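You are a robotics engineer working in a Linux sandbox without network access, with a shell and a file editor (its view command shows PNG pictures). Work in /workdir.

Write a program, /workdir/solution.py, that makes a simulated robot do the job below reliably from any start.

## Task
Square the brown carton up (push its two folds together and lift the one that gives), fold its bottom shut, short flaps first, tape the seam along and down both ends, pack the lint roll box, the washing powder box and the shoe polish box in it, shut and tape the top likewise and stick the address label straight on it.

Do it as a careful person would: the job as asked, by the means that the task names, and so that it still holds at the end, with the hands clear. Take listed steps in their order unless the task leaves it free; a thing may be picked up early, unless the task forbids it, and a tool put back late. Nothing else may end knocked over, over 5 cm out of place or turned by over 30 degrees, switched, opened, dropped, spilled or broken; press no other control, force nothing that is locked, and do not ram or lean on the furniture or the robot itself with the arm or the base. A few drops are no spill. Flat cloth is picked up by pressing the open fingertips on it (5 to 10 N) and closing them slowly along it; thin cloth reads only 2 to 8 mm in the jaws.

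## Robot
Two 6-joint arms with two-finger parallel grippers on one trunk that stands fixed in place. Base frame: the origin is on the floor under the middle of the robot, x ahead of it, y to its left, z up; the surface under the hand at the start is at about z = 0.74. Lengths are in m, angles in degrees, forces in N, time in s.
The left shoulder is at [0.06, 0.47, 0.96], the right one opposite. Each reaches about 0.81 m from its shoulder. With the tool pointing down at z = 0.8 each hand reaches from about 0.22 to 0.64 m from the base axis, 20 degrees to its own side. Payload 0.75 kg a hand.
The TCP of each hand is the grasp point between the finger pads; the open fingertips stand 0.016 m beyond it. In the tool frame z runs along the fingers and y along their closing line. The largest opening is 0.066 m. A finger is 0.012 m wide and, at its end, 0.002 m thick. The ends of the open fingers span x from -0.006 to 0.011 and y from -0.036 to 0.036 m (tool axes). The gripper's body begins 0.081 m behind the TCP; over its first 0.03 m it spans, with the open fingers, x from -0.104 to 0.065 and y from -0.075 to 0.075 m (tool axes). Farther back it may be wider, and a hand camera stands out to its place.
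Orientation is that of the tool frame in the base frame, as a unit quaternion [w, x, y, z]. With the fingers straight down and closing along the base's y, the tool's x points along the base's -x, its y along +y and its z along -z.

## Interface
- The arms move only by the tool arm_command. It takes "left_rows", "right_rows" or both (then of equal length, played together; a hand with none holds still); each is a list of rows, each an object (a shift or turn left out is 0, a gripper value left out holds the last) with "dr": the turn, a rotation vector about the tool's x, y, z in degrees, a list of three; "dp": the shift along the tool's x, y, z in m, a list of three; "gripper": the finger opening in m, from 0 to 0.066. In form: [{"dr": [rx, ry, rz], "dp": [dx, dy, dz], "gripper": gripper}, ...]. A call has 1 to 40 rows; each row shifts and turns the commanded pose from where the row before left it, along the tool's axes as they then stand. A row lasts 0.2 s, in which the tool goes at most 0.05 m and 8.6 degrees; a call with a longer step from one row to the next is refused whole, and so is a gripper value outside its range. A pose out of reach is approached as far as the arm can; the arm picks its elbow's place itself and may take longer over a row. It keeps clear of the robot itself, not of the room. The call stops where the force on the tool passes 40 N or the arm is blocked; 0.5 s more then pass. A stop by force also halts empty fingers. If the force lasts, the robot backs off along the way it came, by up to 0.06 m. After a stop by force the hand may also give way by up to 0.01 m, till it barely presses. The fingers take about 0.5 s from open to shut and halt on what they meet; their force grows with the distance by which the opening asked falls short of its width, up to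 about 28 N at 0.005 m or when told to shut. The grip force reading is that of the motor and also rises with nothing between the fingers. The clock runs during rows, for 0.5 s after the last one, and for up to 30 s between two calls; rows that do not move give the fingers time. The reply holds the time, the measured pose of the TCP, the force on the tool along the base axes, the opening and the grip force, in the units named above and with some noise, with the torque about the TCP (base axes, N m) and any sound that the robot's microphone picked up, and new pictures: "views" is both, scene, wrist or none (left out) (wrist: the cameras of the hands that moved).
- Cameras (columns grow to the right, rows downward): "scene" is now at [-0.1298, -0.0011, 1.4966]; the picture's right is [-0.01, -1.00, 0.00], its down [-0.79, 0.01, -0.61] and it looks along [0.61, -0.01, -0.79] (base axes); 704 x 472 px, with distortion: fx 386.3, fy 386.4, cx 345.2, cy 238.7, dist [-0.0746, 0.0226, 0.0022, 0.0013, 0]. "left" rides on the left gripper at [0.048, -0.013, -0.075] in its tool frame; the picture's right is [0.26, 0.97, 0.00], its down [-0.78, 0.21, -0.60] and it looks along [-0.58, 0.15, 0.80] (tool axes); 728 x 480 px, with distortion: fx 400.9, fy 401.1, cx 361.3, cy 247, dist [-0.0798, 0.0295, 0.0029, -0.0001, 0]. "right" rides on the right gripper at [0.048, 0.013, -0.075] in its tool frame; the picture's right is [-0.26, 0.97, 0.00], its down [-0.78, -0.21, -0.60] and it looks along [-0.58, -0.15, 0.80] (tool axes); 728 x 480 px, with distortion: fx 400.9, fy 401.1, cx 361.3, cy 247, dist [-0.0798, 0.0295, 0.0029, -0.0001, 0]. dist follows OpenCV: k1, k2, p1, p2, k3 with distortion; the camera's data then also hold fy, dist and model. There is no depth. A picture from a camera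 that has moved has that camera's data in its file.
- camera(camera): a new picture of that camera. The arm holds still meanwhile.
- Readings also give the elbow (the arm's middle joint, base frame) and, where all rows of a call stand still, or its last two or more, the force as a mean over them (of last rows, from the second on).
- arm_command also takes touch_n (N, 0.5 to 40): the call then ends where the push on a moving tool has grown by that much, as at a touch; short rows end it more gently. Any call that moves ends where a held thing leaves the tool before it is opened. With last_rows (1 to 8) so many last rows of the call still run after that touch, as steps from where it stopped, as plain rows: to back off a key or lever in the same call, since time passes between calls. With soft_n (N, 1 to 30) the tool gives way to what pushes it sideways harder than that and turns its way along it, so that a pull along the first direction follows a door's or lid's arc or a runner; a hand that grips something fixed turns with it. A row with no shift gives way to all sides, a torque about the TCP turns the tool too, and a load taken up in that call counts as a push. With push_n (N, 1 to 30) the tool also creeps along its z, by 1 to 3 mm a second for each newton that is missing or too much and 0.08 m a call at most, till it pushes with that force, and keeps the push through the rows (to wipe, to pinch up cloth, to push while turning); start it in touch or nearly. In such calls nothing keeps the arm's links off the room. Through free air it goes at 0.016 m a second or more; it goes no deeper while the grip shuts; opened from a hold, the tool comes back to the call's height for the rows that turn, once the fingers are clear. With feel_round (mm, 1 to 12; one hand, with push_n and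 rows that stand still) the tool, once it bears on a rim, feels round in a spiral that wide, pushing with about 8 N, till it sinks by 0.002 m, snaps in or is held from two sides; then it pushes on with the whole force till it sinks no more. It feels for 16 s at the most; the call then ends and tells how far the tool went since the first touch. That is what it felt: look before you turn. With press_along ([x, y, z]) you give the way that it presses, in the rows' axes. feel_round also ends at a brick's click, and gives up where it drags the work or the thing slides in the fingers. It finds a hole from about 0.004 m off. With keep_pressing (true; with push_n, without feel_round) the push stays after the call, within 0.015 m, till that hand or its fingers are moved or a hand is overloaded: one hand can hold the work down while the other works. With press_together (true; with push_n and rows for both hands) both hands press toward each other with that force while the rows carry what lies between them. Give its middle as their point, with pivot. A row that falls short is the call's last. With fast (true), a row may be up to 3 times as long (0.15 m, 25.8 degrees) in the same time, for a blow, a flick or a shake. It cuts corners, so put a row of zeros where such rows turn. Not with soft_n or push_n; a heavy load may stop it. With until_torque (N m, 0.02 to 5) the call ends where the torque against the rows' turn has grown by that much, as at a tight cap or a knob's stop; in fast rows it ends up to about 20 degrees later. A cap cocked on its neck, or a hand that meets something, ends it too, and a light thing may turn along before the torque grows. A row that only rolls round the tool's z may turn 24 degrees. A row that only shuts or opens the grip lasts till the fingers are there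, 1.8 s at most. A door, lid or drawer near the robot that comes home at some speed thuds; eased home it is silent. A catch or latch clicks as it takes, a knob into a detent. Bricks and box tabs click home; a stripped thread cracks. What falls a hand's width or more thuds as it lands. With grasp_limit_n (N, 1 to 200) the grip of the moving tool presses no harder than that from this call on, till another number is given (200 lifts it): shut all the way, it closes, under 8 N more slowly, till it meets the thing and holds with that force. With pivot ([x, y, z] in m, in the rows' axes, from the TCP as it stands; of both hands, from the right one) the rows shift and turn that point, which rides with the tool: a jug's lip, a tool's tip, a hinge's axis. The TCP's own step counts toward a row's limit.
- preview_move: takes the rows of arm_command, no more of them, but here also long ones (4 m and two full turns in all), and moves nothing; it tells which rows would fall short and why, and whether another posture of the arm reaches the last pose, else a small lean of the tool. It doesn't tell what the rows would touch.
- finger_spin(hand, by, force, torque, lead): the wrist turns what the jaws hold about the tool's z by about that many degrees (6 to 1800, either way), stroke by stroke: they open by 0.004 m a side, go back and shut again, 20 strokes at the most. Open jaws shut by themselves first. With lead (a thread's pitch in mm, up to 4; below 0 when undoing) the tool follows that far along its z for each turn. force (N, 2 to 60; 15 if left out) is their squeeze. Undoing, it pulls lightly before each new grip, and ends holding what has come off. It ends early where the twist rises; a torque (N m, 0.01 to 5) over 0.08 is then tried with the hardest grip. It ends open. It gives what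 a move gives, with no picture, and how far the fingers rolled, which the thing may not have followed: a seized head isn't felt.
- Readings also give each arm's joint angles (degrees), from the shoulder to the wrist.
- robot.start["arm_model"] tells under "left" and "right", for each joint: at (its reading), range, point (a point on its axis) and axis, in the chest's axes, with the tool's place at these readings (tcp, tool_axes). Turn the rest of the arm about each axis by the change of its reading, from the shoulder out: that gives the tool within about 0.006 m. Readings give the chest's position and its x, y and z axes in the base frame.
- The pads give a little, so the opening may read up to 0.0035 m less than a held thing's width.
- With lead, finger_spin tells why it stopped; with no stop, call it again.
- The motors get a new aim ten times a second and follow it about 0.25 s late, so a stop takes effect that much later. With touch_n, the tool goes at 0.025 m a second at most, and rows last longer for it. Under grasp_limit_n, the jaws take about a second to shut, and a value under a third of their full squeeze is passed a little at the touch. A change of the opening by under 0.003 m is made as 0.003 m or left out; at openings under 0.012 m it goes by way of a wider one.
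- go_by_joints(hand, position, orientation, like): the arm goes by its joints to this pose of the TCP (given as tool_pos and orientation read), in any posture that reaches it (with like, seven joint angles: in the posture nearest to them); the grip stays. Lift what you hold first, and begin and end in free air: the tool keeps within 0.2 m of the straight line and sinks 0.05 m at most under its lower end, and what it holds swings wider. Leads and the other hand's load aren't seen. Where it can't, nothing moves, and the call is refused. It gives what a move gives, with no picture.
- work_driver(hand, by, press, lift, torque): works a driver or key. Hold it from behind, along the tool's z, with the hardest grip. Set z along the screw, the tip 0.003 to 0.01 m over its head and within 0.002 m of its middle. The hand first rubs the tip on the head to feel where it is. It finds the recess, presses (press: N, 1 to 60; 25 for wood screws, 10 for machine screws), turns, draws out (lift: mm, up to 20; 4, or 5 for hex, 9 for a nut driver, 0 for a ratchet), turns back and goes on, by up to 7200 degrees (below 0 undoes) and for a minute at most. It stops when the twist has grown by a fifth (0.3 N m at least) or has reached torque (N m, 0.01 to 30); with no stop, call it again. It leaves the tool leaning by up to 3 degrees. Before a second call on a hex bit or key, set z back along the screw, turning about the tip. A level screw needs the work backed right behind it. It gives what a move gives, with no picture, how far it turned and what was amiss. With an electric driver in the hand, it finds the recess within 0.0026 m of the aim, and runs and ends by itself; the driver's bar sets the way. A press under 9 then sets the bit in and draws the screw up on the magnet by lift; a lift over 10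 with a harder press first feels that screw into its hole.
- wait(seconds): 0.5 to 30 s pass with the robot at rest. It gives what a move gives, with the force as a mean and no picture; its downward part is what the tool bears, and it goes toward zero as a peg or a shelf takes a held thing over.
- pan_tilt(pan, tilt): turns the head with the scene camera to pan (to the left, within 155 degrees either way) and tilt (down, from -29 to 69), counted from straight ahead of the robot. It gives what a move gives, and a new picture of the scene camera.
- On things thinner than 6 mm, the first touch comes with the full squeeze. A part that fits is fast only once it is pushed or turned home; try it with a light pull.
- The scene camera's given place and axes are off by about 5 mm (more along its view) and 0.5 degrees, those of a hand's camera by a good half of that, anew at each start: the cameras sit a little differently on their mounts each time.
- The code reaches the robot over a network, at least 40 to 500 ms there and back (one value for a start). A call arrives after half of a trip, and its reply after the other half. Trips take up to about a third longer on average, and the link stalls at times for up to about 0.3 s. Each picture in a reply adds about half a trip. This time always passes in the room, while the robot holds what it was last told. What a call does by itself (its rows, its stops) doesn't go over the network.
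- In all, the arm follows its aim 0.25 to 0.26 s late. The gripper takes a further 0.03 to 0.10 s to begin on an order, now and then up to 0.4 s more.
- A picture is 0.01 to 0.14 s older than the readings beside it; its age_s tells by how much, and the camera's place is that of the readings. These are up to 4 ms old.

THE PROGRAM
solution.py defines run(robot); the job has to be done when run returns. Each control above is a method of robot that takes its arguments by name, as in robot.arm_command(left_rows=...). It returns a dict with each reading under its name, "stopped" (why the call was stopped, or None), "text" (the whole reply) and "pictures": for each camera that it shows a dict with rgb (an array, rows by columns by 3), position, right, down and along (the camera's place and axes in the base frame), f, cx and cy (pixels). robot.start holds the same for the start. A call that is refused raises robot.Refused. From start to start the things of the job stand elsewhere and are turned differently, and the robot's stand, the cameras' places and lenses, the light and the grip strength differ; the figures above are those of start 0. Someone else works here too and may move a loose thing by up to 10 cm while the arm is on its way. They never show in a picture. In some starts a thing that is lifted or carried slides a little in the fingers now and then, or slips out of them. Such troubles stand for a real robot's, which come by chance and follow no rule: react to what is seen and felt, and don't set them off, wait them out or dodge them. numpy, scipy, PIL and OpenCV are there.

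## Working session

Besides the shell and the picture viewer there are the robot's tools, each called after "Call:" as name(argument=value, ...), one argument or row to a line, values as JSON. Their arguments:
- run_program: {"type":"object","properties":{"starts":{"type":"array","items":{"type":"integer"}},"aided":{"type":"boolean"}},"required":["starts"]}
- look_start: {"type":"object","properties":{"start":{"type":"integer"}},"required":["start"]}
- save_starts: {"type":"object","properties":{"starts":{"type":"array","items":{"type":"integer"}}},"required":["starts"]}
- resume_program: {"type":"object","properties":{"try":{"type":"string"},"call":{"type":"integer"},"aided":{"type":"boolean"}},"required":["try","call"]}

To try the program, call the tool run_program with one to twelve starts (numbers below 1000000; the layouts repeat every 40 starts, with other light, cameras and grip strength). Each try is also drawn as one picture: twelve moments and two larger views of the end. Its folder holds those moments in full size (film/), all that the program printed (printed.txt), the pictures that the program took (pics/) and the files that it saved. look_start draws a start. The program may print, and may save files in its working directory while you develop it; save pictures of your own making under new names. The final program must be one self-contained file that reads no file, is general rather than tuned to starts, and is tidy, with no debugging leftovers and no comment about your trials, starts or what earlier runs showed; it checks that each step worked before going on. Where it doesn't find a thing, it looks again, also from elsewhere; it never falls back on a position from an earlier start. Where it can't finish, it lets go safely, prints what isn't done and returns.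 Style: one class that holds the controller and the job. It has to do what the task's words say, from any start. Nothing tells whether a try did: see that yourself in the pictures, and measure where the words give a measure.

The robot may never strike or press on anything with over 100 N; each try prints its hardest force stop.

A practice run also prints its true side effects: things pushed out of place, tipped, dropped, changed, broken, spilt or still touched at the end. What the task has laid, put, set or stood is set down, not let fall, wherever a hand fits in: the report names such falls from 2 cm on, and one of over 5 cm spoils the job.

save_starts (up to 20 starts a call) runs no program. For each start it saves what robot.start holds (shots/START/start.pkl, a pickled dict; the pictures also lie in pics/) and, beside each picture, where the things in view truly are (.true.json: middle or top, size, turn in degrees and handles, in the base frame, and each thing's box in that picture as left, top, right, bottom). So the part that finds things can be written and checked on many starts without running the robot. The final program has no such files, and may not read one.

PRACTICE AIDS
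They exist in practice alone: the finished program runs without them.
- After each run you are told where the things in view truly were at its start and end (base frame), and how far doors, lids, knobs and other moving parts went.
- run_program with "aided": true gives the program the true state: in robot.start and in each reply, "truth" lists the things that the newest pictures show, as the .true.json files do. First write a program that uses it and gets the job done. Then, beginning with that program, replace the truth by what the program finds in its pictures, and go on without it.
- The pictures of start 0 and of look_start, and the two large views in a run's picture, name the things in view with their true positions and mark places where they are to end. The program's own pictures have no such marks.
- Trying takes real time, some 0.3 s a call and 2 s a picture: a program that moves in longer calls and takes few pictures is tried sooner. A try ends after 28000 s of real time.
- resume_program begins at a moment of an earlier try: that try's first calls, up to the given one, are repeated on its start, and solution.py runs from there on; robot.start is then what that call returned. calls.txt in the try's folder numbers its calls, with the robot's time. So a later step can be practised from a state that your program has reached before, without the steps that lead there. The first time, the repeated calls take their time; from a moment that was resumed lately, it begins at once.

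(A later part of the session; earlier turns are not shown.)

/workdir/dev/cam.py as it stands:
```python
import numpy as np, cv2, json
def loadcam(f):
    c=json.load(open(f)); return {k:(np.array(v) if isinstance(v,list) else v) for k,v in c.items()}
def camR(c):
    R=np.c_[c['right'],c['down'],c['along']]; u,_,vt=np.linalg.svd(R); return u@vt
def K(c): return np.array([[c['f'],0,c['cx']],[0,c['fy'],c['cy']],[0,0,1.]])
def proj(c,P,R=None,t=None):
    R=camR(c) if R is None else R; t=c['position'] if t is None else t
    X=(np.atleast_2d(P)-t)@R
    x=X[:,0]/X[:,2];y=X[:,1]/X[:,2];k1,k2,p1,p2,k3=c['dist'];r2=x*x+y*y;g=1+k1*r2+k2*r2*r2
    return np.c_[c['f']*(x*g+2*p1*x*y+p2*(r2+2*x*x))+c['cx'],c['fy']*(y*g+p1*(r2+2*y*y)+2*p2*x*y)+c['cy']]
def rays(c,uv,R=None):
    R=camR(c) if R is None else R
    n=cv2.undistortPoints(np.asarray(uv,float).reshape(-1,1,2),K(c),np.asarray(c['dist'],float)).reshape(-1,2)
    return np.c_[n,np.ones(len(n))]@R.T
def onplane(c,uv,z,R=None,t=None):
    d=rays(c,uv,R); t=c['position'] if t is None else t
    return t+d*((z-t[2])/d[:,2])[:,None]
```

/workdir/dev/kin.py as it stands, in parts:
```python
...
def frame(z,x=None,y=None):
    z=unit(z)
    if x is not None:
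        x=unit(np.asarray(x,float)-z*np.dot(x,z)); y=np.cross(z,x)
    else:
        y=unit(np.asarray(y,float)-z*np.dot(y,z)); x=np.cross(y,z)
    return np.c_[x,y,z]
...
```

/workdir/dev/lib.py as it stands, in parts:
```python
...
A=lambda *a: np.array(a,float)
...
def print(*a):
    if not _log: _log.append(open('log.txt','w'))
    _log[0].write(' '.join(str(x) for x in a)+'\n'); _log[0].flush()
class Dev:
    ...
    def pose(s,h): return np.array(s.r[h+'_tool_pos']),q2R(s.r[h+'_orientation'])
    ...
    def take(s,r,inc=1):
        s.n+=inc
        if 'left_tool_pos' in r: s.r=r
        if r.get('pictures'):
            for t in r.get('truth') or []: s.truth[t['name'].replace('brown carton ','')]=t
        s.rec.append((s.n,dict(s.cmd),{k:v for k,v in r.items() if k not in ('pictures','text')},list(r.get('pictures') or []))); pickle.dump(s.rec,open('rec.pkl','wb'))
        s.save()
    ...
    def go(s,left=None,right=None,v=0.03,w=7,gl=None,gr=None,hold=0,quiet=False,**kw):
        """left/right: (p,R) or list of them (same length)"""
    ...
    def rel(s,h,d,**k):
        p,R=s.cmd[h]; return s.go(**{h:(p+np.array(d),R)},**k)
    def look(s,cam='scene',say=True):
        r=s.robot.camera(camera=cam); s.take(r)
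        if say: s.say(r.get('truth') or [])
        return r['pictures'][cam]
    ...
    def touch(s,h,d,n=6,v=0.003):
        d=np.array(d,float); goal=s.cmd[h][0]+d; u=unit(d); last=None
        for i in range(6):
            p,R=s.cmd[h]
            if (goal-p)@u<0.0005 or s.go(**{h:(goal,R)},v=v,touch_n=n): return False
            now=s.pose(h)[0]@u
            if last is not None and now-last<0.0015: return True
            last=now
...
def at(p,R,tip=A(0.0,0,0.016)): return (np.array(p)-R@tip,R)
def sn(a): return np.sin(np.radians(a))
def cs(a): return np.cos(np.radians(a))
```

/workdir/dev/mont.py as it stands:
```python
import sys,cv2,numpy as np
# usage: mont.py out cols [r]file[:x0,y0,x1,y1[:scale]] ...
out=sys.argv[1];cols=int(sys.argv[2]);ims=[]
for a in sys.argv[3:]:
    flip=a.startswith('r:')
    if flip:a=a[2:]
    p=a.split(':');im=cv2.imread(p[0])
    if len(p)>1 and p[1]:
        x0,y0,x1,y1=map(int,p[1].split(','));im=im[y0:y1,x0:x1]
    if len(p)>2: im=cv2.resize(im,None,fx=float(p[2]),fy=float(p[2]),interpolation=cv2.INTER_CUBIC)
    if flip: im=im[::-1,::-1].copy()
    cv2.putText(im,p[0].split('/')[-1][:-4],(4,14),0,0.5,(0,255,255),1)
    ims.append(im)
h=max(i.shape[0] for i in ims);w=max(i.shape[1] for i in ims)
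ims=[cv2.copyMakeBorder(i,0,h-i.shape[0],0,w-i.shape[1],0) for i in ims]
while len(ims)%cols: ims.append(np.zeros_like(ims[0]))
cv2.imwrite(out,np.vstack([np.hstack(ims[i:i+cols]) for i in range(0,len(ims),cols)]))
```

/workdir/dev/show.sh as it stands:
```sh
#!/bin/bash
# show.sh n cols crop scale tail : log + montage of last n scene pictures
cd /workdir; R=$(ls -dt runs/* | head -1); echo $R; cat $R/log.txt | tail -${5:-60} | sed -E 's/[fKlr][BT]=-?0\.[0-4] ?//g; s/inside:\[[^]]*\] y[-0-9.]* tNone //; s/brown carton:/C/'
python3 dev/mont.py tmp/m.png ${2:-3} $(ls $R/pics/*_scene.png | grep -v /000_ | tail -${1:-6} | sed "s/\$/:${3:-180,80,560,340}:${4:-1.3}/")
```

```bash
cd /workdir; dev/show.sh 8 4 180,80,560,340 1.0 70
```

```text
runs/014_start0
#4 l [0.381  0.1416 0.7516] lag [1.5 0.2 0. ] [ 0.2 -0.3 -0. ] F [-2.4, 2.2, 5.5] w 0.0 q [ 32  37 113  80  34 -40]
     ['stopped in row 10 (left hand)']
#5 l [0.381  0.1416 0.7516] lag [1.5 0.2 0. ] [ 0.2 -0.4  0. ] F [-1.7, 1.8, 6.0] w 0.0 q [ 32  37 113  81  34 -40]
     ['stopped in row 4 (left hand)']
#6 r [ 0.3872 -0.2415  0.7651] lag [-4.7 -3.   0. ] [-0.9  0.4  0.4] F [0.2, 0.1, 3.1] w 0.0654 q [ 26  27 118  39  30  -7]
     ['stopped in row 12 (right hand)']
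#7 r [ 0.3873 -0.2413  0.7652] lag [-4.8 -3.2  0. ] [-1.   0.4  0.5] F [0.5, -0.9, 5.3] w 0.0659 q [ 26  27 118  39  30  -7]
     ['stopped in row 3 (right hand)']
{'left': np.float64(0.7406945556647705), 'right': np.float64(0.738429630444897)}
0 left err [  1.1 -12.9   0. ] [-16.34, 20.86, 24.96]
0 right err [ 1.  -0.3  1.3] [0.34, 0.24, -3.84]
#11 T Kw=178.0 C[0.405, 0.005, 0.742] y-90.0 t0 lw=2.0
4 left err [-3.2 -9.4 -0.4] [-8.67, 15.46, 14.3]
4 right err [ 1.6 -3.6 -0.8] [0.0, -1.87, -3.71]
10 left err [-3.5 -6.3 -0.5] [-0.92, 13.82, 7.18]
10 right err [-0.9 -1.1 -0.9] [-0.61, -10.14, -2.81]
18 left err [-4.3 -5.6 -0.3] [2.4, 19.84, 3.17]
18 right err [-1.4 -0.9 -0.8] [0.61, -19.7, -1.75]
#15 T Kw=178.0 C[0.409, 0.008, 0.742] y-90.0 t0 lw=2.0
18 left err [-4.3 -5.5 -0.1] [5.38, 21.32, 7.28]
18 right err [-1.2 -0.5  2.4] [0.82, -19.79, -3.97]
#17 T Kw=175.1 C[0.409, 0.008, 0.742] y-91.0 t0 lw=4.9 
18 left err [-3.7 -4.5 -0.4] [5.5, 17.16, 2.98]
18 right err [-2.1  0.3  1.6] [-0.02, -16.91, -2.83]
#19 T Kw=168.7 C[0.409, 0.007, 0.742] y-90.0 t0 lw=11.3 
15 left err [-2.5 -4.1 -0.5] [3.44, 13.94, 1.4]
15 right err [-2.7  0.3 -0.2] [0.13, -14.52, -1.18]
#21 T Kw=160.0 C[0.408, 0.006, 0.742] y-90.0 t0 lw=20.0 
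12 left err [-2.3 -4.1 -0.4] [4.69, 10.5, 3.96]
12 right err [-2.7  0.4  0.9] [-0.04, -11.65, 0.56]
#23 T Kw=150.3 C[0.408, 0.006, 0.742] y-90.0 t0 lw=29.7 
10 left err [-2.2 -4.1 -0.4] [3.63, 9.15, 6.43]
10 right err [-2.8 -1.1 -0.1] [1.16, -7.53, 1.72]
#25 T Kw=134.7 C[0.408, 0.006, 0.742] y-90.0 t0 lw=45.3 
10 left err [-2.2 -3.9 -0.3] [5.15, 8.0, 5.75]
10 right err [  5.1 -11.2  -4.5] [-2.9, -5.06, 0.11]
#27 T Kw=115.2 C[0.405, 0.004, 0.742] y-92.0 t0 lw=64.8 rw=64.8
10 left err [-2.2 -3.9 -0.3] [3.71, 9.58, 7.47]
10 right err [  7.  -10.1  -5.1] [-4.16, -5.47, -0.09]
#29 T Kw=102.1 C[0.403, 0.003, 0.744] y-93.0 t1 lw=77.9 rw=77.9
10 left err [-2.2 -3.9 -0.3] [2.84, 10.57, 8.8]
10 right err [ 7.5 -9.4 -3.3] [-4.28, -6.01, -0.3]
#31 T Kw=92.2 C[0.402, 0.003, 0.744] y-93.0 t1 lw=87.8 rw=87.8
10 left err [-2.3 -3.9 -0.3] [1.42, 12.44, 8.3]
10 right err [ 2.3 -1.4 -0.6] [-4.72, -9.99, -0.64]
#33 T Kw=84.5 C[0.403, -0.005, 0.744] y-92.0 t1 lw=95.5 rw=95.5
#34 r [ 0.374  -0.1185  0.953 ] lag [-6.1 -0.   7.1] [ 0.   0.  -0.2] F [5.1, 4.9, -0.2] w 0.0659 q [42 16 92 19 60 32]
#35 T Kw=141.8 C[0.404, 0.002, 0.742] y-92.0 t0 lw=38.2 
#37 T Kw=141.9 C[0.404, 0.002, 0.742] y-92.0 t0 lw=38.1 
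```

View /workdir/tmp/m.png

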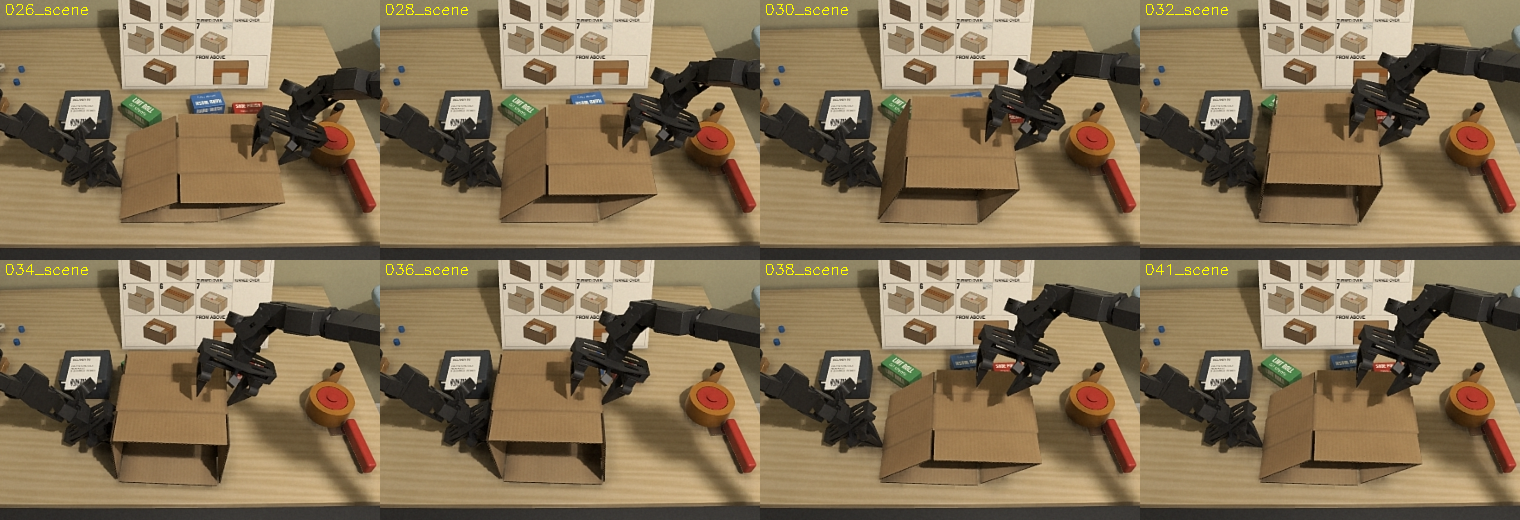

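```bash
cd /workdir; cat > solution.py <<'E'
import sys; sys.path.insert(0,'/workdir/dev')
from lib import *
def run(robot):
    d=Dev(robot,('014_start0',31))
    tip=A(0.0025,-0.033,0.016)
    p,R=d.pose('right'); t=p+R@tip; print(t)
    pl,Rl=d.pose('left')
    d.go(left=(pl+A(0,0.002,0.003),Rl),right=(p+A(0,0.003,0.002),R),v=0.01); d.look()
    d.go(right=at(t+A(0,0.004,-0.002),frame(A(0,sn(-2),-cs(2)),x=-X),tip),w=3); d.look()
    d.rel('left',[0,0.03,0.03]); d.look()
    # fold back bottom flap (on top) with left hand
    c=np.array(d.truth['back wall']['centre']); print(c)
    hx,hz=c[0]-0.051,c[2]
    tl=A(0.0025,0,0.016)
    Rl=frame(A(0.6,-0.5,-0.6),y=A(0.5,0.6,0))
    y=0.07
    d.go(left=[at([0.3,0.2,0.95],Rl,tl),at([hx-0.06,y,0.92],Rl,tl)])
    def arc(a0,a1,r=0.055):
        d.go(left=[at([hx-r*cs(a),y,hz-r*sn(a)],Rl,tl) for a in np.linspace(a0,a1,int(abs(a1-a0)/10)+2)],quiet=True)
    for a in (30,60,90):
        arc(-15,a); d.look(); arc(a,-15); d.look()
E
```

```text
(no output)
```

Call:
resume_program(
  try="014_start0",
  call=31,
  aided=true,
)

```text
start 0: the program ran to its end; ended at 65 s after 19 calls; force stops 0; side effects: none; picture: runs/015_start0/film.png
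truly, at the start (base frame, m): brown carton middle [0.405, 0.005, 0.742], turned -90.0 degrees; lint roll box middle [0.595, 0.079, 0.763], turned 138.0 degrees; brown carton inside top [0.36, 0.005, 0.818], turned -90.0 degrees; washing powder box middle [0.629, -0.098, 0.76], turned 10.0 degrees; shoe polish box middle [0.6, -0.205, 0.758], turned -177.0 degrees; address label middle [0.55, 0.22, 0.815], turned -90.0 degrees; brown carton back bottom flap middle [0.316, -0.145, 0.751], turned to 0.0 degrees (shut 90.0, open 0.0); brown carton back wall middle [0.405, -0.145, 0.751], turned to 178.0 degrees (shut 90.0, open 0.0); brown carton left bottom flap middle [0.32, 0.04, 0.748], turned to 0.0 degrees (shut 90.0, open 0.0); brown carton front bottom flap middle [0.316, 0.005, 0.742], turned to 0.0 degrees (shut 90.0, open 0.0); brown carton back top flap middle [0.494, -0.145, 0.751], turned to 0.0 degrees (shut 90.0, open 0.0); brown carton left wall middle [0.405, 0.04, 0.748], turned to 2.0 degrees (shut 90.0, open 0.0); brown carton left top flap middle [0.49, 0.04, 0.748], turned to 0.0 degrees (shut 90.0, open 0.0); brown carton front top flap middle [0.494, 0.005, 0.742], turned to 0.0 degrees (shut 90.0, open 0.0); label feeder middle [0.576, 0.22, 0.777], turned -90.0 degrees; red tape gun middle [0.444, -0.403, 0.769], turned 5.0 degrees
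truly, at the end (base frame, m): brown carton middle [0.405, 0.007, 0.742], turned -91.0 degrees; lint roll box middle [0.597, 0.079, 0.763], turned 139.0 degrees; brown carton inside top [0.36, 0.008, 0.818], turned -91.0 degrees; washing powder box middle [0.629, -0.098, 0.76], turned 10.0 degrees; shoe polish box middle [0.6, -0.205, 0.758], turned -177.0 degrees; address label middle [0.55, 0.22, 0.815], turned -90.0 degrees; brown carton left bottom flap middle [0.321, 0.052, 0.777], turned to 0.8 degrees (shut 90.0, open 0.0); brown carton back wall middle [0.402, -0.128, 0.809], turned to 155.0 degrees (shut 90.0, open 0.0); brown carton back bottom flap middle [0.314, -0.127, 0.809], turned to 0.0 degrees (shut 90.0, open 0.0); brown carton front bottom flap middle [0.316, 0.009, 0.742], turned to 0.1 degrees (shut 90.0, open 0.0); brown carton left wall middle [0.405, 0.05, 0.777], turned to 25.1 degrees (shut 90.0, open 0.0); brown carton back top flap middle [0.491, -0.13, 0.809], turned to 0.0 degrees (shut 90.0, open 0.0); brown carton right bottom flap middle [0.317, -0.17, 0.774], turned to -0.0 degrees (shut 90.0, open 0.0); brown carton left top flap middle [0.49, 0.049, 0.777], turned to 0.0 degrees (shut 90.0, open 0.0); brown carton front top flap middle [0.494, 0.006, 0.742], turned to 0.9 degrees (shut 90.0, open 0.0); label feeder middle [0.576, 0.22, 0.777], turned -90.0 degrees
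truly, parts that move: brown carton back bottom flap turns from 90 (shut) to 0 (open) degrees: 0 at the start, 0 to 0 on the way, 0 at the end; brown carton back wall turns from 90 (shut) to 0 (open) degrees: 178 at the start, 92.2 to 178 on the way, 155 at the end; brown carton left bottom flap turns from 90 (shut) to 0 (open) degrees: 0 at the start, 0 to 0.8 on the way, 0.8 at the end; brown carton front bottom flap turns from 90 (shut) to 0 (open) degrees: 0 at the start, 0 to 0.1 on the way, 0.1 at the end; brown carton back top flap turns from 90 (shut) to 0 (open) degrees: 0 at the start, 0 to 0 on the way, 0 at the end; brown carton left wall turns from 90 (shut) to 0 (open) degrees: 2 at the start, 2 to 87.8 on the way, 25.1 at the end; brown carton left top flap turns from 90 (shut) to 0 (open) degrees: 0 at the start, 0 to 0 on the way, 0 at the end; brown carton front top flap turns from 90 (shut) to 0 (open) degrees: 0 at the start, 0 to 0.9 on the way, 0.9 at the end
```

```bash
cd /workdir; dev/show.sh 8 4 180,80,560,340 1.0 70
```

```text
runs/015_start0
[ 0.3724 -0.1076  0.8942]
#32 l [0.3842 0.1311 0.7519] lag [0.3 0.9 3. ] [ 0.  -0.3 -0. ] F [0.8, 0.5, -2.6] w 0.0 q [ 33  38 111  82  33 -38]
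#32 r [ 0.3758 -0.0822  0.9226] lag [-1.3  2.6  0.5] [ 0. -0. -0.] F [-3.3, -4.9, -1.0] w 0.0659 q [45 22 89 19 55 35]
#33 T Kw=92.6 C[0.402, 0.004, 0.745] y-93.0 t1 lw=87.4 rw=87.4
#34 r [ 0.3807 -0.0738  0.9102] lag [-5.8  3.8 -3.2] [-0.6  0.3  0.3] F [-5.1, -7.7, 2.4] w 0.0658 q [52 35 68 -1 79 52]
#35 T Kw=92.7 C[0.404, 0.005, 0.743] y-92.0 t0 fT=0.9 lw=87.3 rw=87.3
#36 l [0.3852 0.1611 0.7777] lag [-0.7  0.9  7.2] [ 0.  -0.7 -0.1] F [3.9, -2.1, -4.4] w 0.0 q [ 29  32 116  76  36 -36]
#37 T Kw=143.7 C[0.405, 0.007, 0.742] y-92.0 t0 fT=0.9 lw=36.3 
[ 0.401 -0.114  0.834]
#38 l [0.3173 0.1961 0.9107] lag [0. 0. 0.] [0. 0. 0.] F [2.9, -3.5, -1.8] w 0.0 q [ 46  -7 141  50   3 -30]
     ["left hand out of reach, approached as far as the arm can: row 8 (row 8: the arm can't take that pose from this posture; short by 0.015 m and 5.0 degrees)"]
#40 T Kw=143.7 C[0.405, 0.007, 0.742] y-92.0 t0 fT=0.9 lw=36.3 
#42 T Kw=143.7 C[0.405, 0.007, 0.742] y-92.0 t0 fT=0.9 lw=36.3 
#44 T Kw=147.5 C[0.405, 0.007, 0.742] y-92.0 t0 fT=0.9 lw=32.5 
#46 T Kw=147.8 C[0.405, 0.007, 0.742] y-92.0 t0 fT=0.9 lw=32.2 
#48 T Kw=151.9 C[0.413, 0.003, 0.742] y-95.0 t0 fT=0.9 lB=0.7 lw=28.1 
#50 T Kw=155.0 C[0.405, 0.007, 0.742] y-91.0 t0 fT=0.9 lB=0.8 lw=25.1 
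```

View /workdir/tmp/m.png

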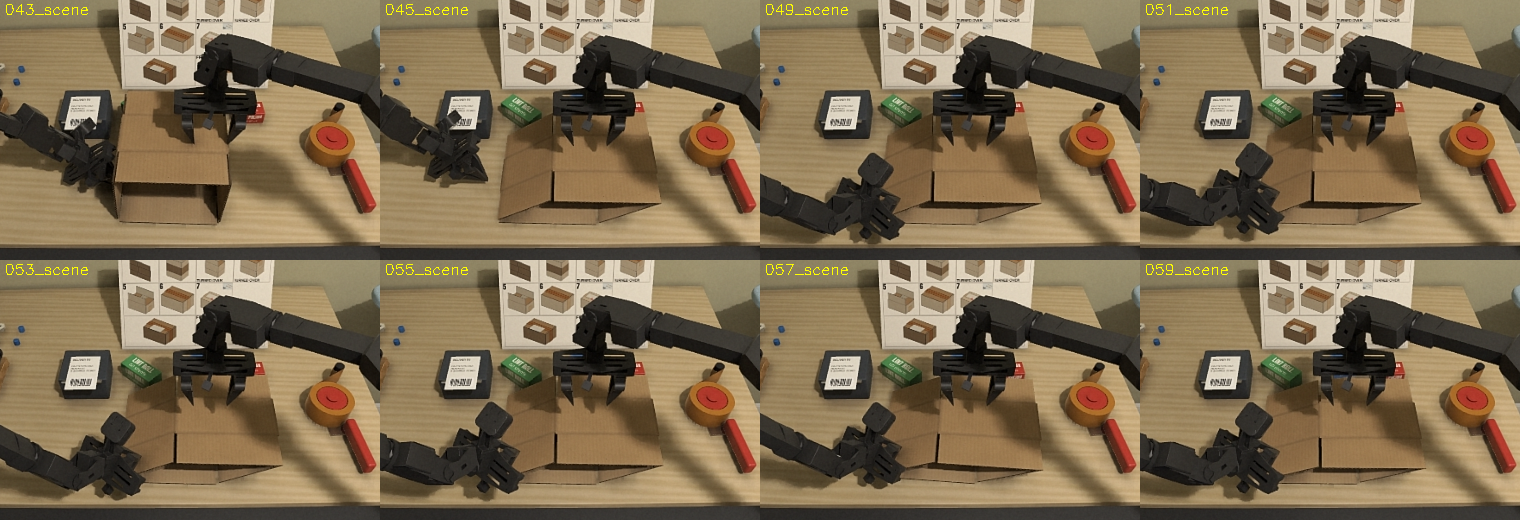

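```bash
cd /workdir; cat > solution.py <<'E'
import sys; sys.path.insert(0,'/workdir/dev')
from lib import *
def run(robot):
    d=Dev(robot,('014_start0',33))
    for i in range(3): d.take(robot.wait(seconds=30))
    d.look()
    p,R=d.pose('right'); pl,Rl=d.pose('left')
    tip=A(0.0025,-0.033,0.016); t=p+R@tip
    c=t-0.15*A(0,-cs(95),sn(95))
    d.go(left=(pl+A(0,0.0,0.002),Rl),right=(p,R),v=0.01)
    for th in (80,70,60,50,40):
        d.go(right=at(c+0.148*A(0,-cs(th),sn(th)),R,tip),v=0.01,quiet=True); d.look()
    d.rel('right',[0,-0.05,0.06]); d.rel('left',[0,0.03,0.1]);d.look()
    c=np.array(d.truth['back wall']['centre']); print(c)
    hx,hz=c[0]-0.051,c[2]
    tl=A(0.0025,0,0.016)
    Rl=frame(A(0.35,0.1,-1),x=-X)
    y=c[1]+0.03
    d.go(right=[at([hx-0.06,y,0.95],Rl,tl)],gr=0)
    def arc(a0,a1,r=0.06):
        d.go(right=[at([hx-r*cs(a),y,hz-r*sn(a)],Rl,tl) for a in np.linspace(a0,a1,int(abs(a1-a0)/10)+2)],quiet=True)
    for a in (20,40,60):
        arc(-15,a); d.look(); arc(a,-15); d.look()
E
```

```text
(no output)
```

Call:
resume_program(
  try="014_start0",
  call=33,
  aided=true,
)

```text
start 0: the program ran to its end; ended at 161 s after 31 calls; force stops 0; side effects: none; picture: runs/016_start0/film.png
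truly, at the start (base frame, m): brown carton middle [0.405, 0.005, 0.742], turned -90.0 degrees; lint roll box middle [0.595, 0.079, 0.763], turned 138.0 degrees; brown carton inside top [0.36, 0.005, 0.818], turned -90.0 degrees; washing powder box middle [0.629, -0.098, 0.76], turned 10.0 degrees; shoe polish box middle [0.6, -0.205, 0.758], turned -177.0 degrees; address label middle [0.55, 0.22, 0.815], turned -90.0 degrees; brown carton back bottom flap middle [0.316, -0.145, 0.751], turned to 0.0 degrees (shut 90.0, open 0.0); brown carton back wall middle [0.405, -0.145, 0.751], turned to 178.0 degrees (shut 90.0, open 0.0); brown carton left bottom flap middle [0.32, 0.04, 0.748], turned to 0.0 degrees (shut 90.0, open 0.0); brown carton front bottom flap middle [0.316, 0.005, 0.742], turned to 0.0 degrees (shut 90.0, open 0.0); brown carton back top flap middle [0.494, -0.145, 0.751], turned to 0.0 degrees (shut 90.0, open 0.0); brown carton left wall middle [0.405, 0.04, 0.748], turned to 2.0 degrees (shut 90.0, open 0.0); brown carton left top flap middle [0.49, 0.04, 0.748], turned to 0.0 degrees (shut 90.0, open 0.0); brown carton front top flap middle [0.494, 0.005, 0.742], turned to 0.0 degrees (shut 90.0, open 0.0); label feeder middle [0.576, 0.22, 0.777], turned -90.0 degrees; red tape gun middle [0.444, -0.403, 0.769], turned 5.0 degrees
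truly, at the end (base frame, m): brown carton middle [0.423, 0.016, 0.742], turned -93.0 degrees; lint roll box middle [0.604, 0.081, 0.763], turned 140.0 degrees; brown carton inside top [0.379, 0.018, 0.818], turned -93.0 degrees; washing powder box middle [0.629, -0.098, 0.76], turned 10.0 degrees; shoe polish box middle [0.6, -0.205, 0.758], turned -177.0 degrees; address label middle [0.55, 0.22, 0.815], turned -90.0 degrees; brown carton back bottom flap middle [0.327, -0.118, 0.801], turned to 1.3 degrees (shut 90.0, open 0.0); brown carton right bottom flap middle [0.328, -0.159, 0.77], turned to -0.1 degrees (shut 90.0, open 0.0); brown carton left bottom flap middle [0.341, 0.062, 0.773], turned to 0.0 degrees (shut 90.0, open 0.0); brown carton left wall middle [0.426, 0.057, 0.773], turned to 21.9 degrees (shut 90.0, open 0.0); brown carton back wall middle [0.415, -0.123, 0.802], turned to 158.1 degrees (shut 90.0, open 0.0); brown carton front bottom flap middle [0.335, 0.021, 0.742], turned to 0.1 degrees (shut 90.0, open 0.0); brown carton left top flap middle [0.51, 0.052, 0.773], turned to 0.0 degrees (shut 90.0, open 0.0); brown carton back top flap middle [0.504, -0.128, 0.802], turned to 0.0 degrees (shut 90.0, open 0.0); label feeder middle [0.576, 0.22, 0.777], turned -90.0 degrees; red tape gun middle [0.444, -0.403, 0.769], turned 5.0 degrees
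truly, parts that move: brown carton back bottom flap turns from 90 (shut) to 0 (open) degrees: 0 at the start, 0 to 1.3 on the way, 1.3 at the end; brown carton back wall turns from 90 (shut) to 0 (open) degrees: 178 at the start, 84.2 to 178 on the way, 158.1 at the end; brown carton left bottom flap turns from 90 (shut) to 0 (open) degrees: 0 at the start, 0 to 0 on the way, 0 at the end; brown carton front bottom flap turns from 90 (shut) to 0 (open) degrees: 0 at the start, 0 to 0.1 on the way, 0.1 at the end; brown carton back top flap turns from 90 (shut) to 0 (open) degrees: 0 at the start, 0 to 0 on the way, 0 at the end; brown carton left wall turns from 90 (shut) to 0 (open) degrees: 2 at the start, 2 to 95.8 on the way, 21.9 at the end; brown carton left top flap turns from 90 (shut) to 0 (open) degrees: 0 at the start, 0 to 0 on the way, 0 at the end; brown carton front top flap turns from 90 (shut) to 0 (open) degrees: 0 at the start, 0 to 0 on the way, 0 at the end
```

```bash
cd /workdir; dev/show.sh 8 4 180,80,560,340 1.0 70
```

```text
runs/016_start0
#37 T Kw=84.2 C[0.403, -0.006, 0.744] y-92.0 t1 lw=95.8 rw=95.8
#38 l [0.385  0.1309 0.7521] lag [-0.5 -0.9  1.8] [-0.1 -0.4 -0.5] F [-1.9, 2.3, -1.0] w 0.0 q [ 33  38 111  81  33 -37]
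#38 r [ 0.384  -0.0749  0.9188] lag [-3.7  3.3 -0.3] [-0.   0.2  0.2] F [-3.4, -4.3, 0.4] w 0.0659 q [45 24 86 17 57 37]
#40 T Kw=102.0 C[0.408, 0.004, 0.742] y-91.0 t0 lw=78.0 rw=78.0
#42 T Kw=112.6 C[0.408, 0.004, 0.742] y-91.0 t0 lw=67.4 rw=67.4
#44 T Kw=122.7 C[0.409, 0.005, 0.742] y-91.0 t0 lw=57.3 rw=57.3
#46 T Kw=132.1 C[0.409, 0.005, 0.742] y-91.0 t0 lw=47.9 rw=47.9
#48 T Kw=138.7 C[0.409, 0.005, 0.742] y-91.0 t0 lw=41.3 rw=41.3
#49 r [ 0.3852 -0.2466  0.9193] lag [-4.9 -1.4  4.9] [-0.6 -0.2  0.1] F [4.7, 1.8, -0.9] w 0.0659 q [ 25   7 111  23  55  12]
#50 l [0.3849 0.1589 0.8485] lag [-0.4  1.1  5.4] [ 0.2 -0.8 -0.3] F [3.9, -2.6, -2.5] w 0.0 q [ 29  21 115  63  40 -18]
#51 T Kw=138.6 C[0.408, 0.005, 0.742] y-91.0 t0 lw=41.4 rw=41.4
[ 0.407 -0.107  0.845]
#52 r [ 0.2915 -0.0817  0.9657] lag [1.6 3.1 0.2] [-0.5  0.1 -0.1] F [-2.9, -4.8, -1.3] w 0.0 q [ 66  11  96 -17  60  74]
#54 T KB=1.0 Kw=147.3 C[0.414, 0.008, 0.742] y-94.0 t0 lw=32.7 rw=32.7
#56 T KB=1.0 Kw=147.6 C[0.414, 0.008, 0.742] y-94.0 t0 lw=32.4 rw=32.4
#58 T KB=1.2 Kw=155.7 C[0.418, 0.012, 0.742] y-94.0 t0 lw=24.3 rw=24.3
#60 T KB=1.2 Kw=152.9 C[0.417, 0.012, 0.742] y-94.0 t0 lw=27.1 rw=27.1
#62 T KB=1.3 Kw=162.1 C[0.423, 0.016, 0.742] y-93.0 t0 lw=17.9 rw=17.9
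#64 T KB=1.3 Kw=158.1 C[0.423, 0.016, 0.742] y-93.0 t0 lw=21.9 rw=21.9
```

```bash
cd /workdir; cat > solution.py <<'E'
import sys; sys.path.insert(0,'/workdir/dev')
from lib import *
def run(robot):
    d=Dev(robot,('014_start0',31))
    tip=A(0.0025,-0.033,0.016)
    p,R=d.pose('right'); t=p+R@tip; print(t)
    pl,Rl=d.pose('left')
    d.go(left=(pl+A(0,0.0,0.0),Rl),right=(p+A(0,0.003,-0.004),R),v=0.01)
    d.touch('right',[0,0,-0.035]); d.look()
    d.rel('left',[0,0.06,0.03]); d.rel('left',[0,0.1,0.2]); d.look()
    p,R=d.cmd['right']; th0=d.truth['left wall']['now']
    arc=lambda th:(p+0.15*A(0,cs(th0)-cs(th),sn(th)-sn(th0)),R)
    for th in (100,110,120,135):
        d.go(right=[arc(th-5),arc(th)],v=0.01); d.look()
    for th in (120,105,90,75,60):
        q,R=arc(th); d.go(right=(q+Z*0.008,R),v=0.01); d.look()
    d.rel('right',[0,-0.05,0.06]); d.look()
E
```

```text
(no output)
```

Call:
resume_program(
  try="014_start0",
  call=31,
  aided=true,
)

```text
start 0: the program ran to its end; ended at 65 s after 27 calls; force stops 0; side effects: none; picture: runs/017_start0/film.png
truly, at the start (base frame, m): brown carton middle [0.405, 0.005, 0.742], turned -90.0 degrees; lint roll box middle [0.595, 0.079, 0.763], turned 138.0 degrees; brown carton inside top [0.36, 0.005, 0.818], turned -90.0 degrees; washing powder box middle [0.629, -0.098, 0.76], turned 10.0 degrees; shoe polish box middle [0.6, -0.205, 0.758], turned -177.0 degrees; address label middle [0.55, 0.22, 0.815], turned -90.0 degrees; brown carton back bottom flap middle [0.316, -0.145, 0.751], turned to 0.0 degrees (shut 90.0, open 0.0); brown carton back wall middle [0.405, -0.145, 0.751], turned to 178.0 degrees (shut 90.0, open 0.0); brown carton left bottom flap middle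 [0.32, 0.04, 0.748], turned to 0.0 degrees (shut 90.0, open 0.0); brown carton front bottom flap middle [0.316, 0.005, 0.742], turned to 0.0 degrees (shut 90.0, open 0.0); brown carton back top flap middle [0.494, -0.145, 0.751], turned to 0.0 degrees (shut 90.0, open 0.0); brown carton left wall middle [0.405, 0.04, 0.748], turned to 2.0 degrees (shut 90.0, open 0.0); brown carton left top flap middle [0.49, 0.04, 0.748], turned to 0.0 degrees (shut 90.0, open 0.0); brown carton front top flap middle [0.494, 0.005, 0.742], turned to 0.0 degrees (shut 90.0, open 0.0); label feeder middle [0.576, 0.22, 0.777], turned -90.0 degrees; red tape gun middle [0.444, -0.403, 0.769], turned 5.0 degrees
truly, at the end (base frame, m): brown carton middle [0.414, 0.063, 0.742], turned -97.0 degrees; lint roll box middle [0.595, 0.079, 0.763], turned 138.0 degrees; brown carton inside top [0.369, 0.068, 0.818], turned -97.0 degrees; washing powder box middle [0.629, -0.098, 0.76], turned 10.0 degrees; shoe polish box middle [0.6, -0.205, 0.758], turned -177.0 degrees; address label middle [0.55, 0.22, 0.815], turned -90.0 degrees; brown carton back wall middle [0.399, -0.05, 0.843], turned to 139.3 degrees (shut 90.0, open 0.0); brown carton right wall middle [0.392, -0.104, 0.791], turned to 40.7 degrees (shut 90.0, open 0.0); brown carton back top flap middle [0.487, -0.061, 0.843], turned to 0.0 degrees (shut 90.0, open 0.0); brown carton back bottom flap middle [0.311, -0.039, 0.843], turned to 0.0 degrees (shut 90.0, open 0.0); brown carton right top flap middle [0.476, -0.115, 0.791], turned to -0.0 degrees (shut 90.0, open 0.0); brown carton right bottom flap middle [0.308, -0.093, 0.791], turned to -0.0 degrees (shut 90.0, open 0.0); brown carton left bottom flap middle [0.336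, 0.127, 0.794], turned to 0.0 degrees (shut 90.0, open 0.0); brown carton left wall middle [0.421, 0.117, 0.794], turned to 40.7 degrees (shut 90.0, open 0.0); brown carton left top flap middle [0.505, 0.105, 0.793], turned to 1.6 degrees (shut 90.0, open 0.0); label feeder middle [0.576, 0.22, 0.777], turned -90.0 degrees
truly, parts that move: brown carton back bottom flap turns from 90 (shut) to 0 (open) degrees: 0 at the start, 0 to 0 on the way, 0 at the end; brown carton back wall turns from 90 (shut) to 0 (open) degrees: 178 at the start, 89 to 178 on the way, 139.3 at the end; brown carton left bottom flap turns from 90 (shut) to 0 (open) degrees: 0 at the start, 0 to 0 on the way, 0 at the end; brown carton front bottom flap turns from 90 (shut) to 0 (open) degrees: 0 at the start, 0 to 0.1 on the way, 0.1 at the end; brown carton back top flap turns from 90 (shut) to 0 (open) degrees: 0 at the start, 0 to 0 on the way, 0 at the end; brown carton left wall turns from 90 (shut) to 0 (open) degrees: 2 at the start, 2 to 91 on the way, 40.7 at the end; brown carton left top flap turns from 90 (shut) to 0 (open) degrees: 0 at the start, 0 to 1.6 on the way, 1.6 at the end; brown carton front top flap turns from 90 (shut) to 0 (open) degrees: 0 at the start, 0 to 0 on the way, 0 at the end
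```

```bash
cd /workdir; dev/show.sh 12 4 180,80,560,340 1.0 70
```

```text
runs/017_start0
[ 0.3724 -0.1076  0.8942]
#32 l [0.3841 0.1297 0.7522] lag [ 0.4  0.3 -0.3] [ 0.1  0.  -0. ] F [-1.6, 2.1, 1.1] w 0.0 q [ 33  38 111  82  33 -38]
#32 r [ 0.3781 -0.0821  0.9201] lag [-3.6  2.5 -3. ] [-0.5  0.4  0.1] F [-0.1, -1.4, 3.4] w 0.0659 q [45 22 90 19 54 34]
#33 r [ 0.3793 -0.0774  0.9174] lag [-4.8 -2.2  0. ] [-1.3  1.   0.3] F [0.4, 0.6, 4.4] w 0.0658 q [45 22 90 20 53 34]
     ['stopped in row 6 (right hand)']
#34 r [ 0.3799 -0.0782  0.9176] lag [-5.4 -1.4  0. ] [-1.6  0.8  0.5] F [0.0, -1.7, 2.8] w 0.0658 q [45 22 90 20 53 34]
     ['stopped in row 5 (right hand)']
#35 T Kw=89.7 C[0.406, 0.004, 0.742] y-92.0 t0 lw=90.3 rw=90.3
#36 l [0.3855 0.1899 0.7762] lag [-1.   0.1  5.7] [-0.2 -0.4 -0.4] F [3.7, -1.8, -4.4] w 0.0 q [ 25  31 119  76  37 -40]
#37 l [0.3834 0.2913 0.9743] lag [ 1.1 -1.3  7.6] [ 0.3 -0.9 -0. ] F [0.1, 0.2, -4.0] w 0.0 q [  8   0 117  46  65 -11]
#38 T Kw=89.8 C[0.406, 0.004, 0.742] y-92.0 t0 lw=90.2 rw=90.2
#39 r [ 0.379  -0.0559  0.9175] lag [-4.5  1.8 -2.2] [-1.4  0.7  0.5] F [-4.1, -3.7, -0.3] w 0.0659 q [47 25 85 19 54 37]
#40 T Kw=139.3 C[0.414, 0.063, 0.742] y-97.0 t0 lT=1.6 lw=40.7 rw=40.7
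#41 r [ 0.3801 -0.0303  0.9114] lag [-5.6  1.5 -2.8] [-1.3  0.8  0.5] F [-4.7, -5.2, 0.9] w 0.0659 q [49 29 80 18 55 40]
#42 T Kw=139.3 C[0.414, 0.063, 0.742] y-97.0 t0 lT=1.6 lw=40.7 rw=40.7
#43 r [ 0.3806 -0.0066  0.901 ] lag [-6.1  1.5 -3.5] [-1.3  0.8  0.5] F [-3.6, -6.2, -0.8] w 0.0659 q [50 34 74 17 55 42]
#44 T Kw=139.3 C[0.414, 0.063, 0.742] y-97.0 t0 lT=1.6 lw=40.7 rw=40.7
#45 r [0.3823 0.0249 0.8782] lag [-7.8  1.  -4.5] [-1.2  0.8  0.4] F [-4.4, -6.4, 0.4] w 0.0659 q [52 40 66 16 56 45]
#46 T Kw=139.3 C[0.414, 0.063, 0.742] y-97.0 t0 lT=1.6 lw=40.7 rw=40.7
#47 r [ 0.3802 -0.004   0.8977] lag [-5.7 -1.1  7.8] [-0.4  0.5  0.4] F [5.8, 6.2, -1.6] w 0.0659 q [51 35 73 16 56 43]
#48 T Kw=139.3 C[0.414, 0.063, 0.742] y-97.0 t0 lT=1.6 lw=40.7 rw=40.7
#49 r [ 0.3774 -0.0398  0.9109] lag [-2.9 -1.5  9.6] [-0.2  0.2  0.3] F [5.4, 6.8, -1.2] w 0.0659 q [48 28 81 18 56 40]
#50 T Kw=139.3 C[0.414, 0.063, 0.742] y-97.0 t0 lT=1.6 lw=40.7 rw=40.7
#51 r [ 0.378  -0.0785  0.9169] lag [-3.5 -1.6  8.7] [-0.4  0.2  0.3] F [6.7, 5.8, -1.3] w 0.0659 q [45 23 89 19 54 35]
#52 T Kw=139.3 C[0.414, 0.063, 0.742] y-97.0 t0 lT=1.6 lw=40.7 rw=40.7
#53 r [ 0.3783 -0.1177  0.9141] lag [-3.8 -1.2  6.4] [-0.5  0.2  0. ] F [5.4, 4.3, -1.1] w 0.0659 q [41 18 96 21 52 29]
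#54 T Kw=139.3 C[0.414, 0.063, 0.742] y-97.0 t0 lT=1.6 lw=40.7 rw=40.7
#55 r [ 0.3785 -0.1537  0.8989] lag [-4.  -1.4  6.6] [-0.6  0.1  0. ] F [4.2, 2.8, -1.4] w 0.0659 q [ 37  16 104  23  49  23]
#56 T Kw=139.3 C[0.414, 0.063, 0.742] y-97.0 t0 lT=1.6 lw=40.7 rw=40.7
#57 r [ 0.3784 -0.2036  0.9607] lag [-3.9 -1.5  4.8] [-1.3  0.4  0.4] F [5.2, 3.0, -1.1] w 0.0659 q [ 31   6 105  23  59  20]
#58 T Kw=139.3 C[0.414, 0.063, 0.742] y-97.0 t0 lT=1.6 lw=40.7 rw=40.7
```

View /workdir/tmp/m.png

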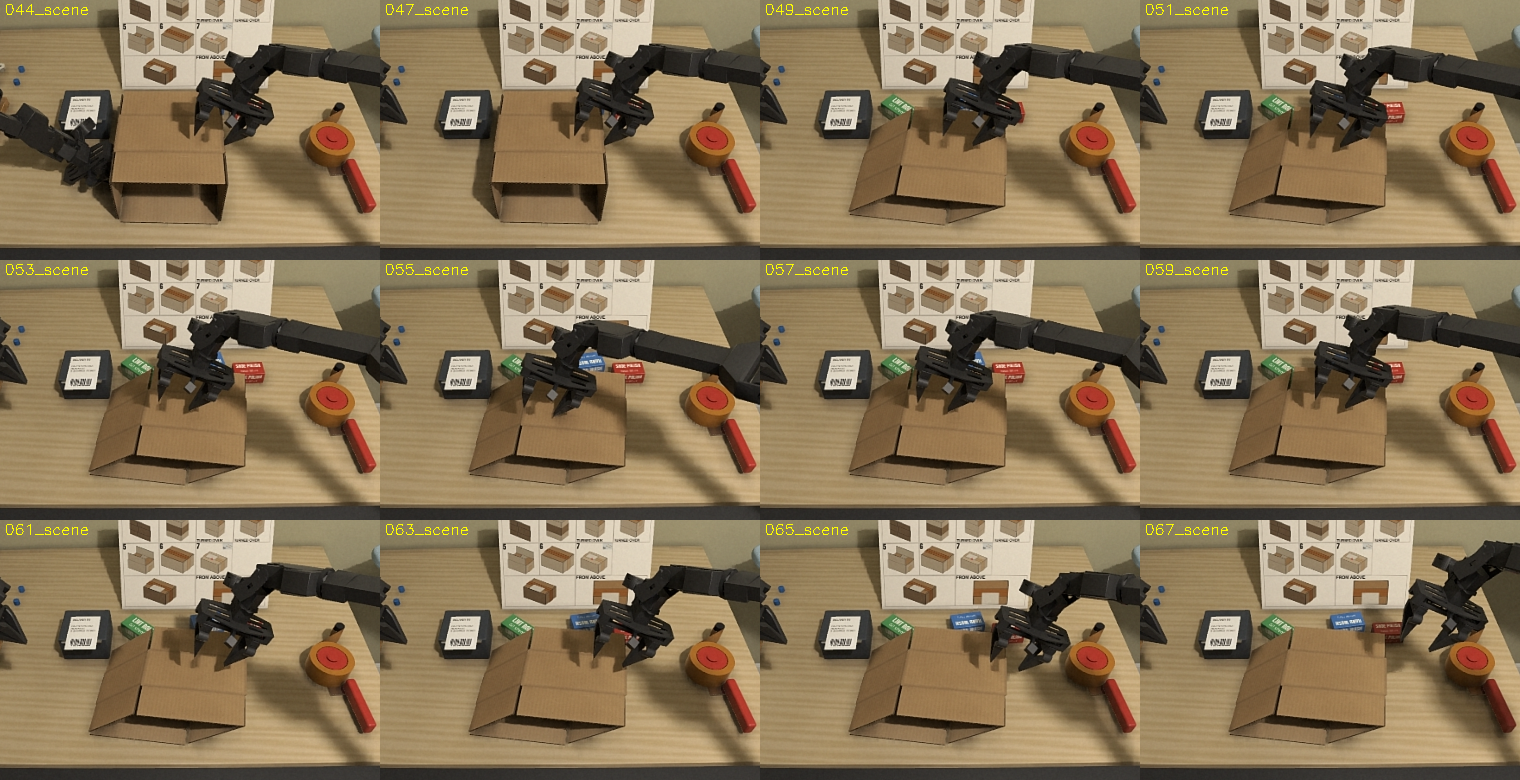

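```bash
cd /workdir; cat > solution.py <<'E'
import sys; sys.path.insert(0,'/workdir/dev')
from lib import *
def run(robot):
    d=Dev(robot,('017_start0',38))
    d.rel('right',[0,0,-0.004])
    tl=A(0.0025,0,0.016)
    H=A(0.363,0.117,0.82)
    def P(a,r=0.055):
        u=np.clip(a/90,0,1)
        R=frame(A(0.4,-0.87,-0.35)*(1-u)+u*A(0.85,-0.45,-0.3),x=-Z)
        return at(H+A(-r*cs(a),-r*sn(a),0),R,tl)
    p,R=P(-30)
    d.go(left=[(p+A(0,0.03,0.1),R),(p,R)])
    def arc(a0,a1):
        d.go(left=[P(a) for a in np.linspace(a0,a1,int(abs(a1-a0)/10)+2)],v=0.01)
    a0=-30
    for a in (30,60,90,125):
        arc(a0,a); d.look(); a0=a-60; arc(a,a0); d.look()
    arc(a0,0); d.look()
E
```

```text
(no output)
```

Call:
resume_program(
  try="017_start0",
  call=38,
  aided=true,
)

```text
start 0: the program ran to its end; ended at 64 s after 20 calls; force stops 0; side effects: post carton right is still touched; post carton back is still touched; post carton left bottom is still touched; picture: runs/018_start0/film.png
truly, at the start (base frame, m): brown carton middle [0.405, 0.005, 0.742], turned -90.0 degrees; lint roll box middle [0.595, 0.079, 0.763], turned 138.0 degrees; brown carton inside top [0.36, 0.005, 0.818], turned -90.0 degrees; washing powder box middle [0.629, -0.098, 0.76], turned 10.0 degrees; shoe polish box middle [0.6, -0.205, 0.758], turned -177.0 degrees; address label middle [0.55, 0.22, 0.815], turned -90.0 degrees; brown carton back bottom flap middle [0.316, -0.145, 0.751], turned to 0.0 degrees (shut 90.0, open 0.0); brown carton back wall middle [0.405, -0.145, 0.751], turned to 178.0 degrees (shut 90.0, open 0.0); brown carton left bottom flap middle [0.32, 0.04, 0.748], turned to 0.0 degrees (shut 90.0, open 0.0); brown carton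 front bottom flap middle [0.316, 0.005, 0.742], turned to 0.0 degrees (shut 90.0, open 0.0); brown carton back top flap middle [0.494, -0.145, 0.751], turned to 0.0 degrees (shut 90.0, open 0.0); brown carton left wall middle [0.405, 0.04, 0.748], turned to 2.0 degrees (shut 90.0, open 0.0); brown carton left top flap middle [0.49, 0.04, 0.748], turned to 0.0 degrees (shut 90.0, open 0.0); brown carton front top flap middle [0.494, 0.005, 0.742], turned to 0.0 degrees (shut 90.0, open 0.0); label feeder middle [0.576, 0.22, 0.777], turned -90.0 degrees; red tape gun middle [0.444, -0.403, 0.769], turned 5.0 degrees
truly, at the end (base frame, m): brown carton middle [0.409, 0.0, 0.742], turned -90.0 degrees; washing powder box middle [0.629, -0.098, 0.76], turned 10.0 degrees; shoe polish box middle [0.6, -0.205, 0.758], turned -177.0 degrees; address label middle [0.55, 0.22, 0.815], turned -90.0 degrees; brown carton left bottom flap middle [0.327, 0.096, 0.819], turned to 22.9 degrees (shut 90.0, open 0.0); brown carton back wall middle [0.409, -0.001, 0.895], turned to 90.7 degrees (shut 90.0, open 0.0); brown carton left wall middle [0.409, 0.111, 0.819], turned to 89.3 degrees (shut 90.0, open 0.0); brown carton right wall middle [0.409, -0.112, 0.819], turned to 89.3 degrees (shut 90.0, open 0.0); brown carton back bottom flap middle [0.32, -0.002, 0.895], turned to 0.0 degrees (shut 90.0, open 0.0); brown carton right bottom flap middle [0.324, -0.113, 0.818], turned to -0.0 degrees (shut 90.0, open 0.0); brown carton back top flap middle [0.498, -0.001, 0.895], turned to 0.0 degrees (shut 90.0, open 0.0); brown carton front bottom flap middle [0.32, 0.0, 0.742], turned to 0.1 degrees (shut 90.0, open 0.0); brown carton right top flap middle [0.494, -0.112, 0.818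], turned to -0.0 degrees (shut 90.0, open 0.0); brown carton left top flap middle [0.493, 0.112, 0.819], turned to 0.0 degrees (shut 90.0, open 0.0); label feeder middle [0.576, 0.22, 0.777], turned -90.0 degrees; red tape gun middle [0.444, -0.403, 0.769], turned 5.0 degrees
truly, parts that move: brown carton back bottom flap turns from 90 (shut) to 0 (open) degrees: 0 at the start, 0 to 0 on the way, 0 at the end; brown carton back wall turns from 90 (shut) to 0 (open) degrees: 178 at the start, 89 to 178 on the way, 90.7 at the end; brown carton left bottom flap turns from 90 (shut) to 0 (open) degrees: 0 at the start, 0 to 22.9 on the way, 22.9 at the end; brown carton front bottom flap turns from 90 (shut) to 0 (open) degrees: 0 at the start, 0 to 0.1 on the way, 0.1 at the end; brown carton back top flap turns from 90 (shut) to 0 (open) degrees: 0 at the start, 0 to 0 on the way, 0 at the end; brown carton left wall turns from 90 (shut) to 0 (open) degrees: 2 at the start, 2 to 91 on the way, 89.3 at the end; brown carton left top flap turns from 90 (shut) to 0 (open) degrees: 0 at the start, 0 to 0 on the way, 0 at the end; brown carton front top flap turns from 90 (shut) to 0 (open) degrees: 0 at the start, 0 to 0 on the way, 0 at the end
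```

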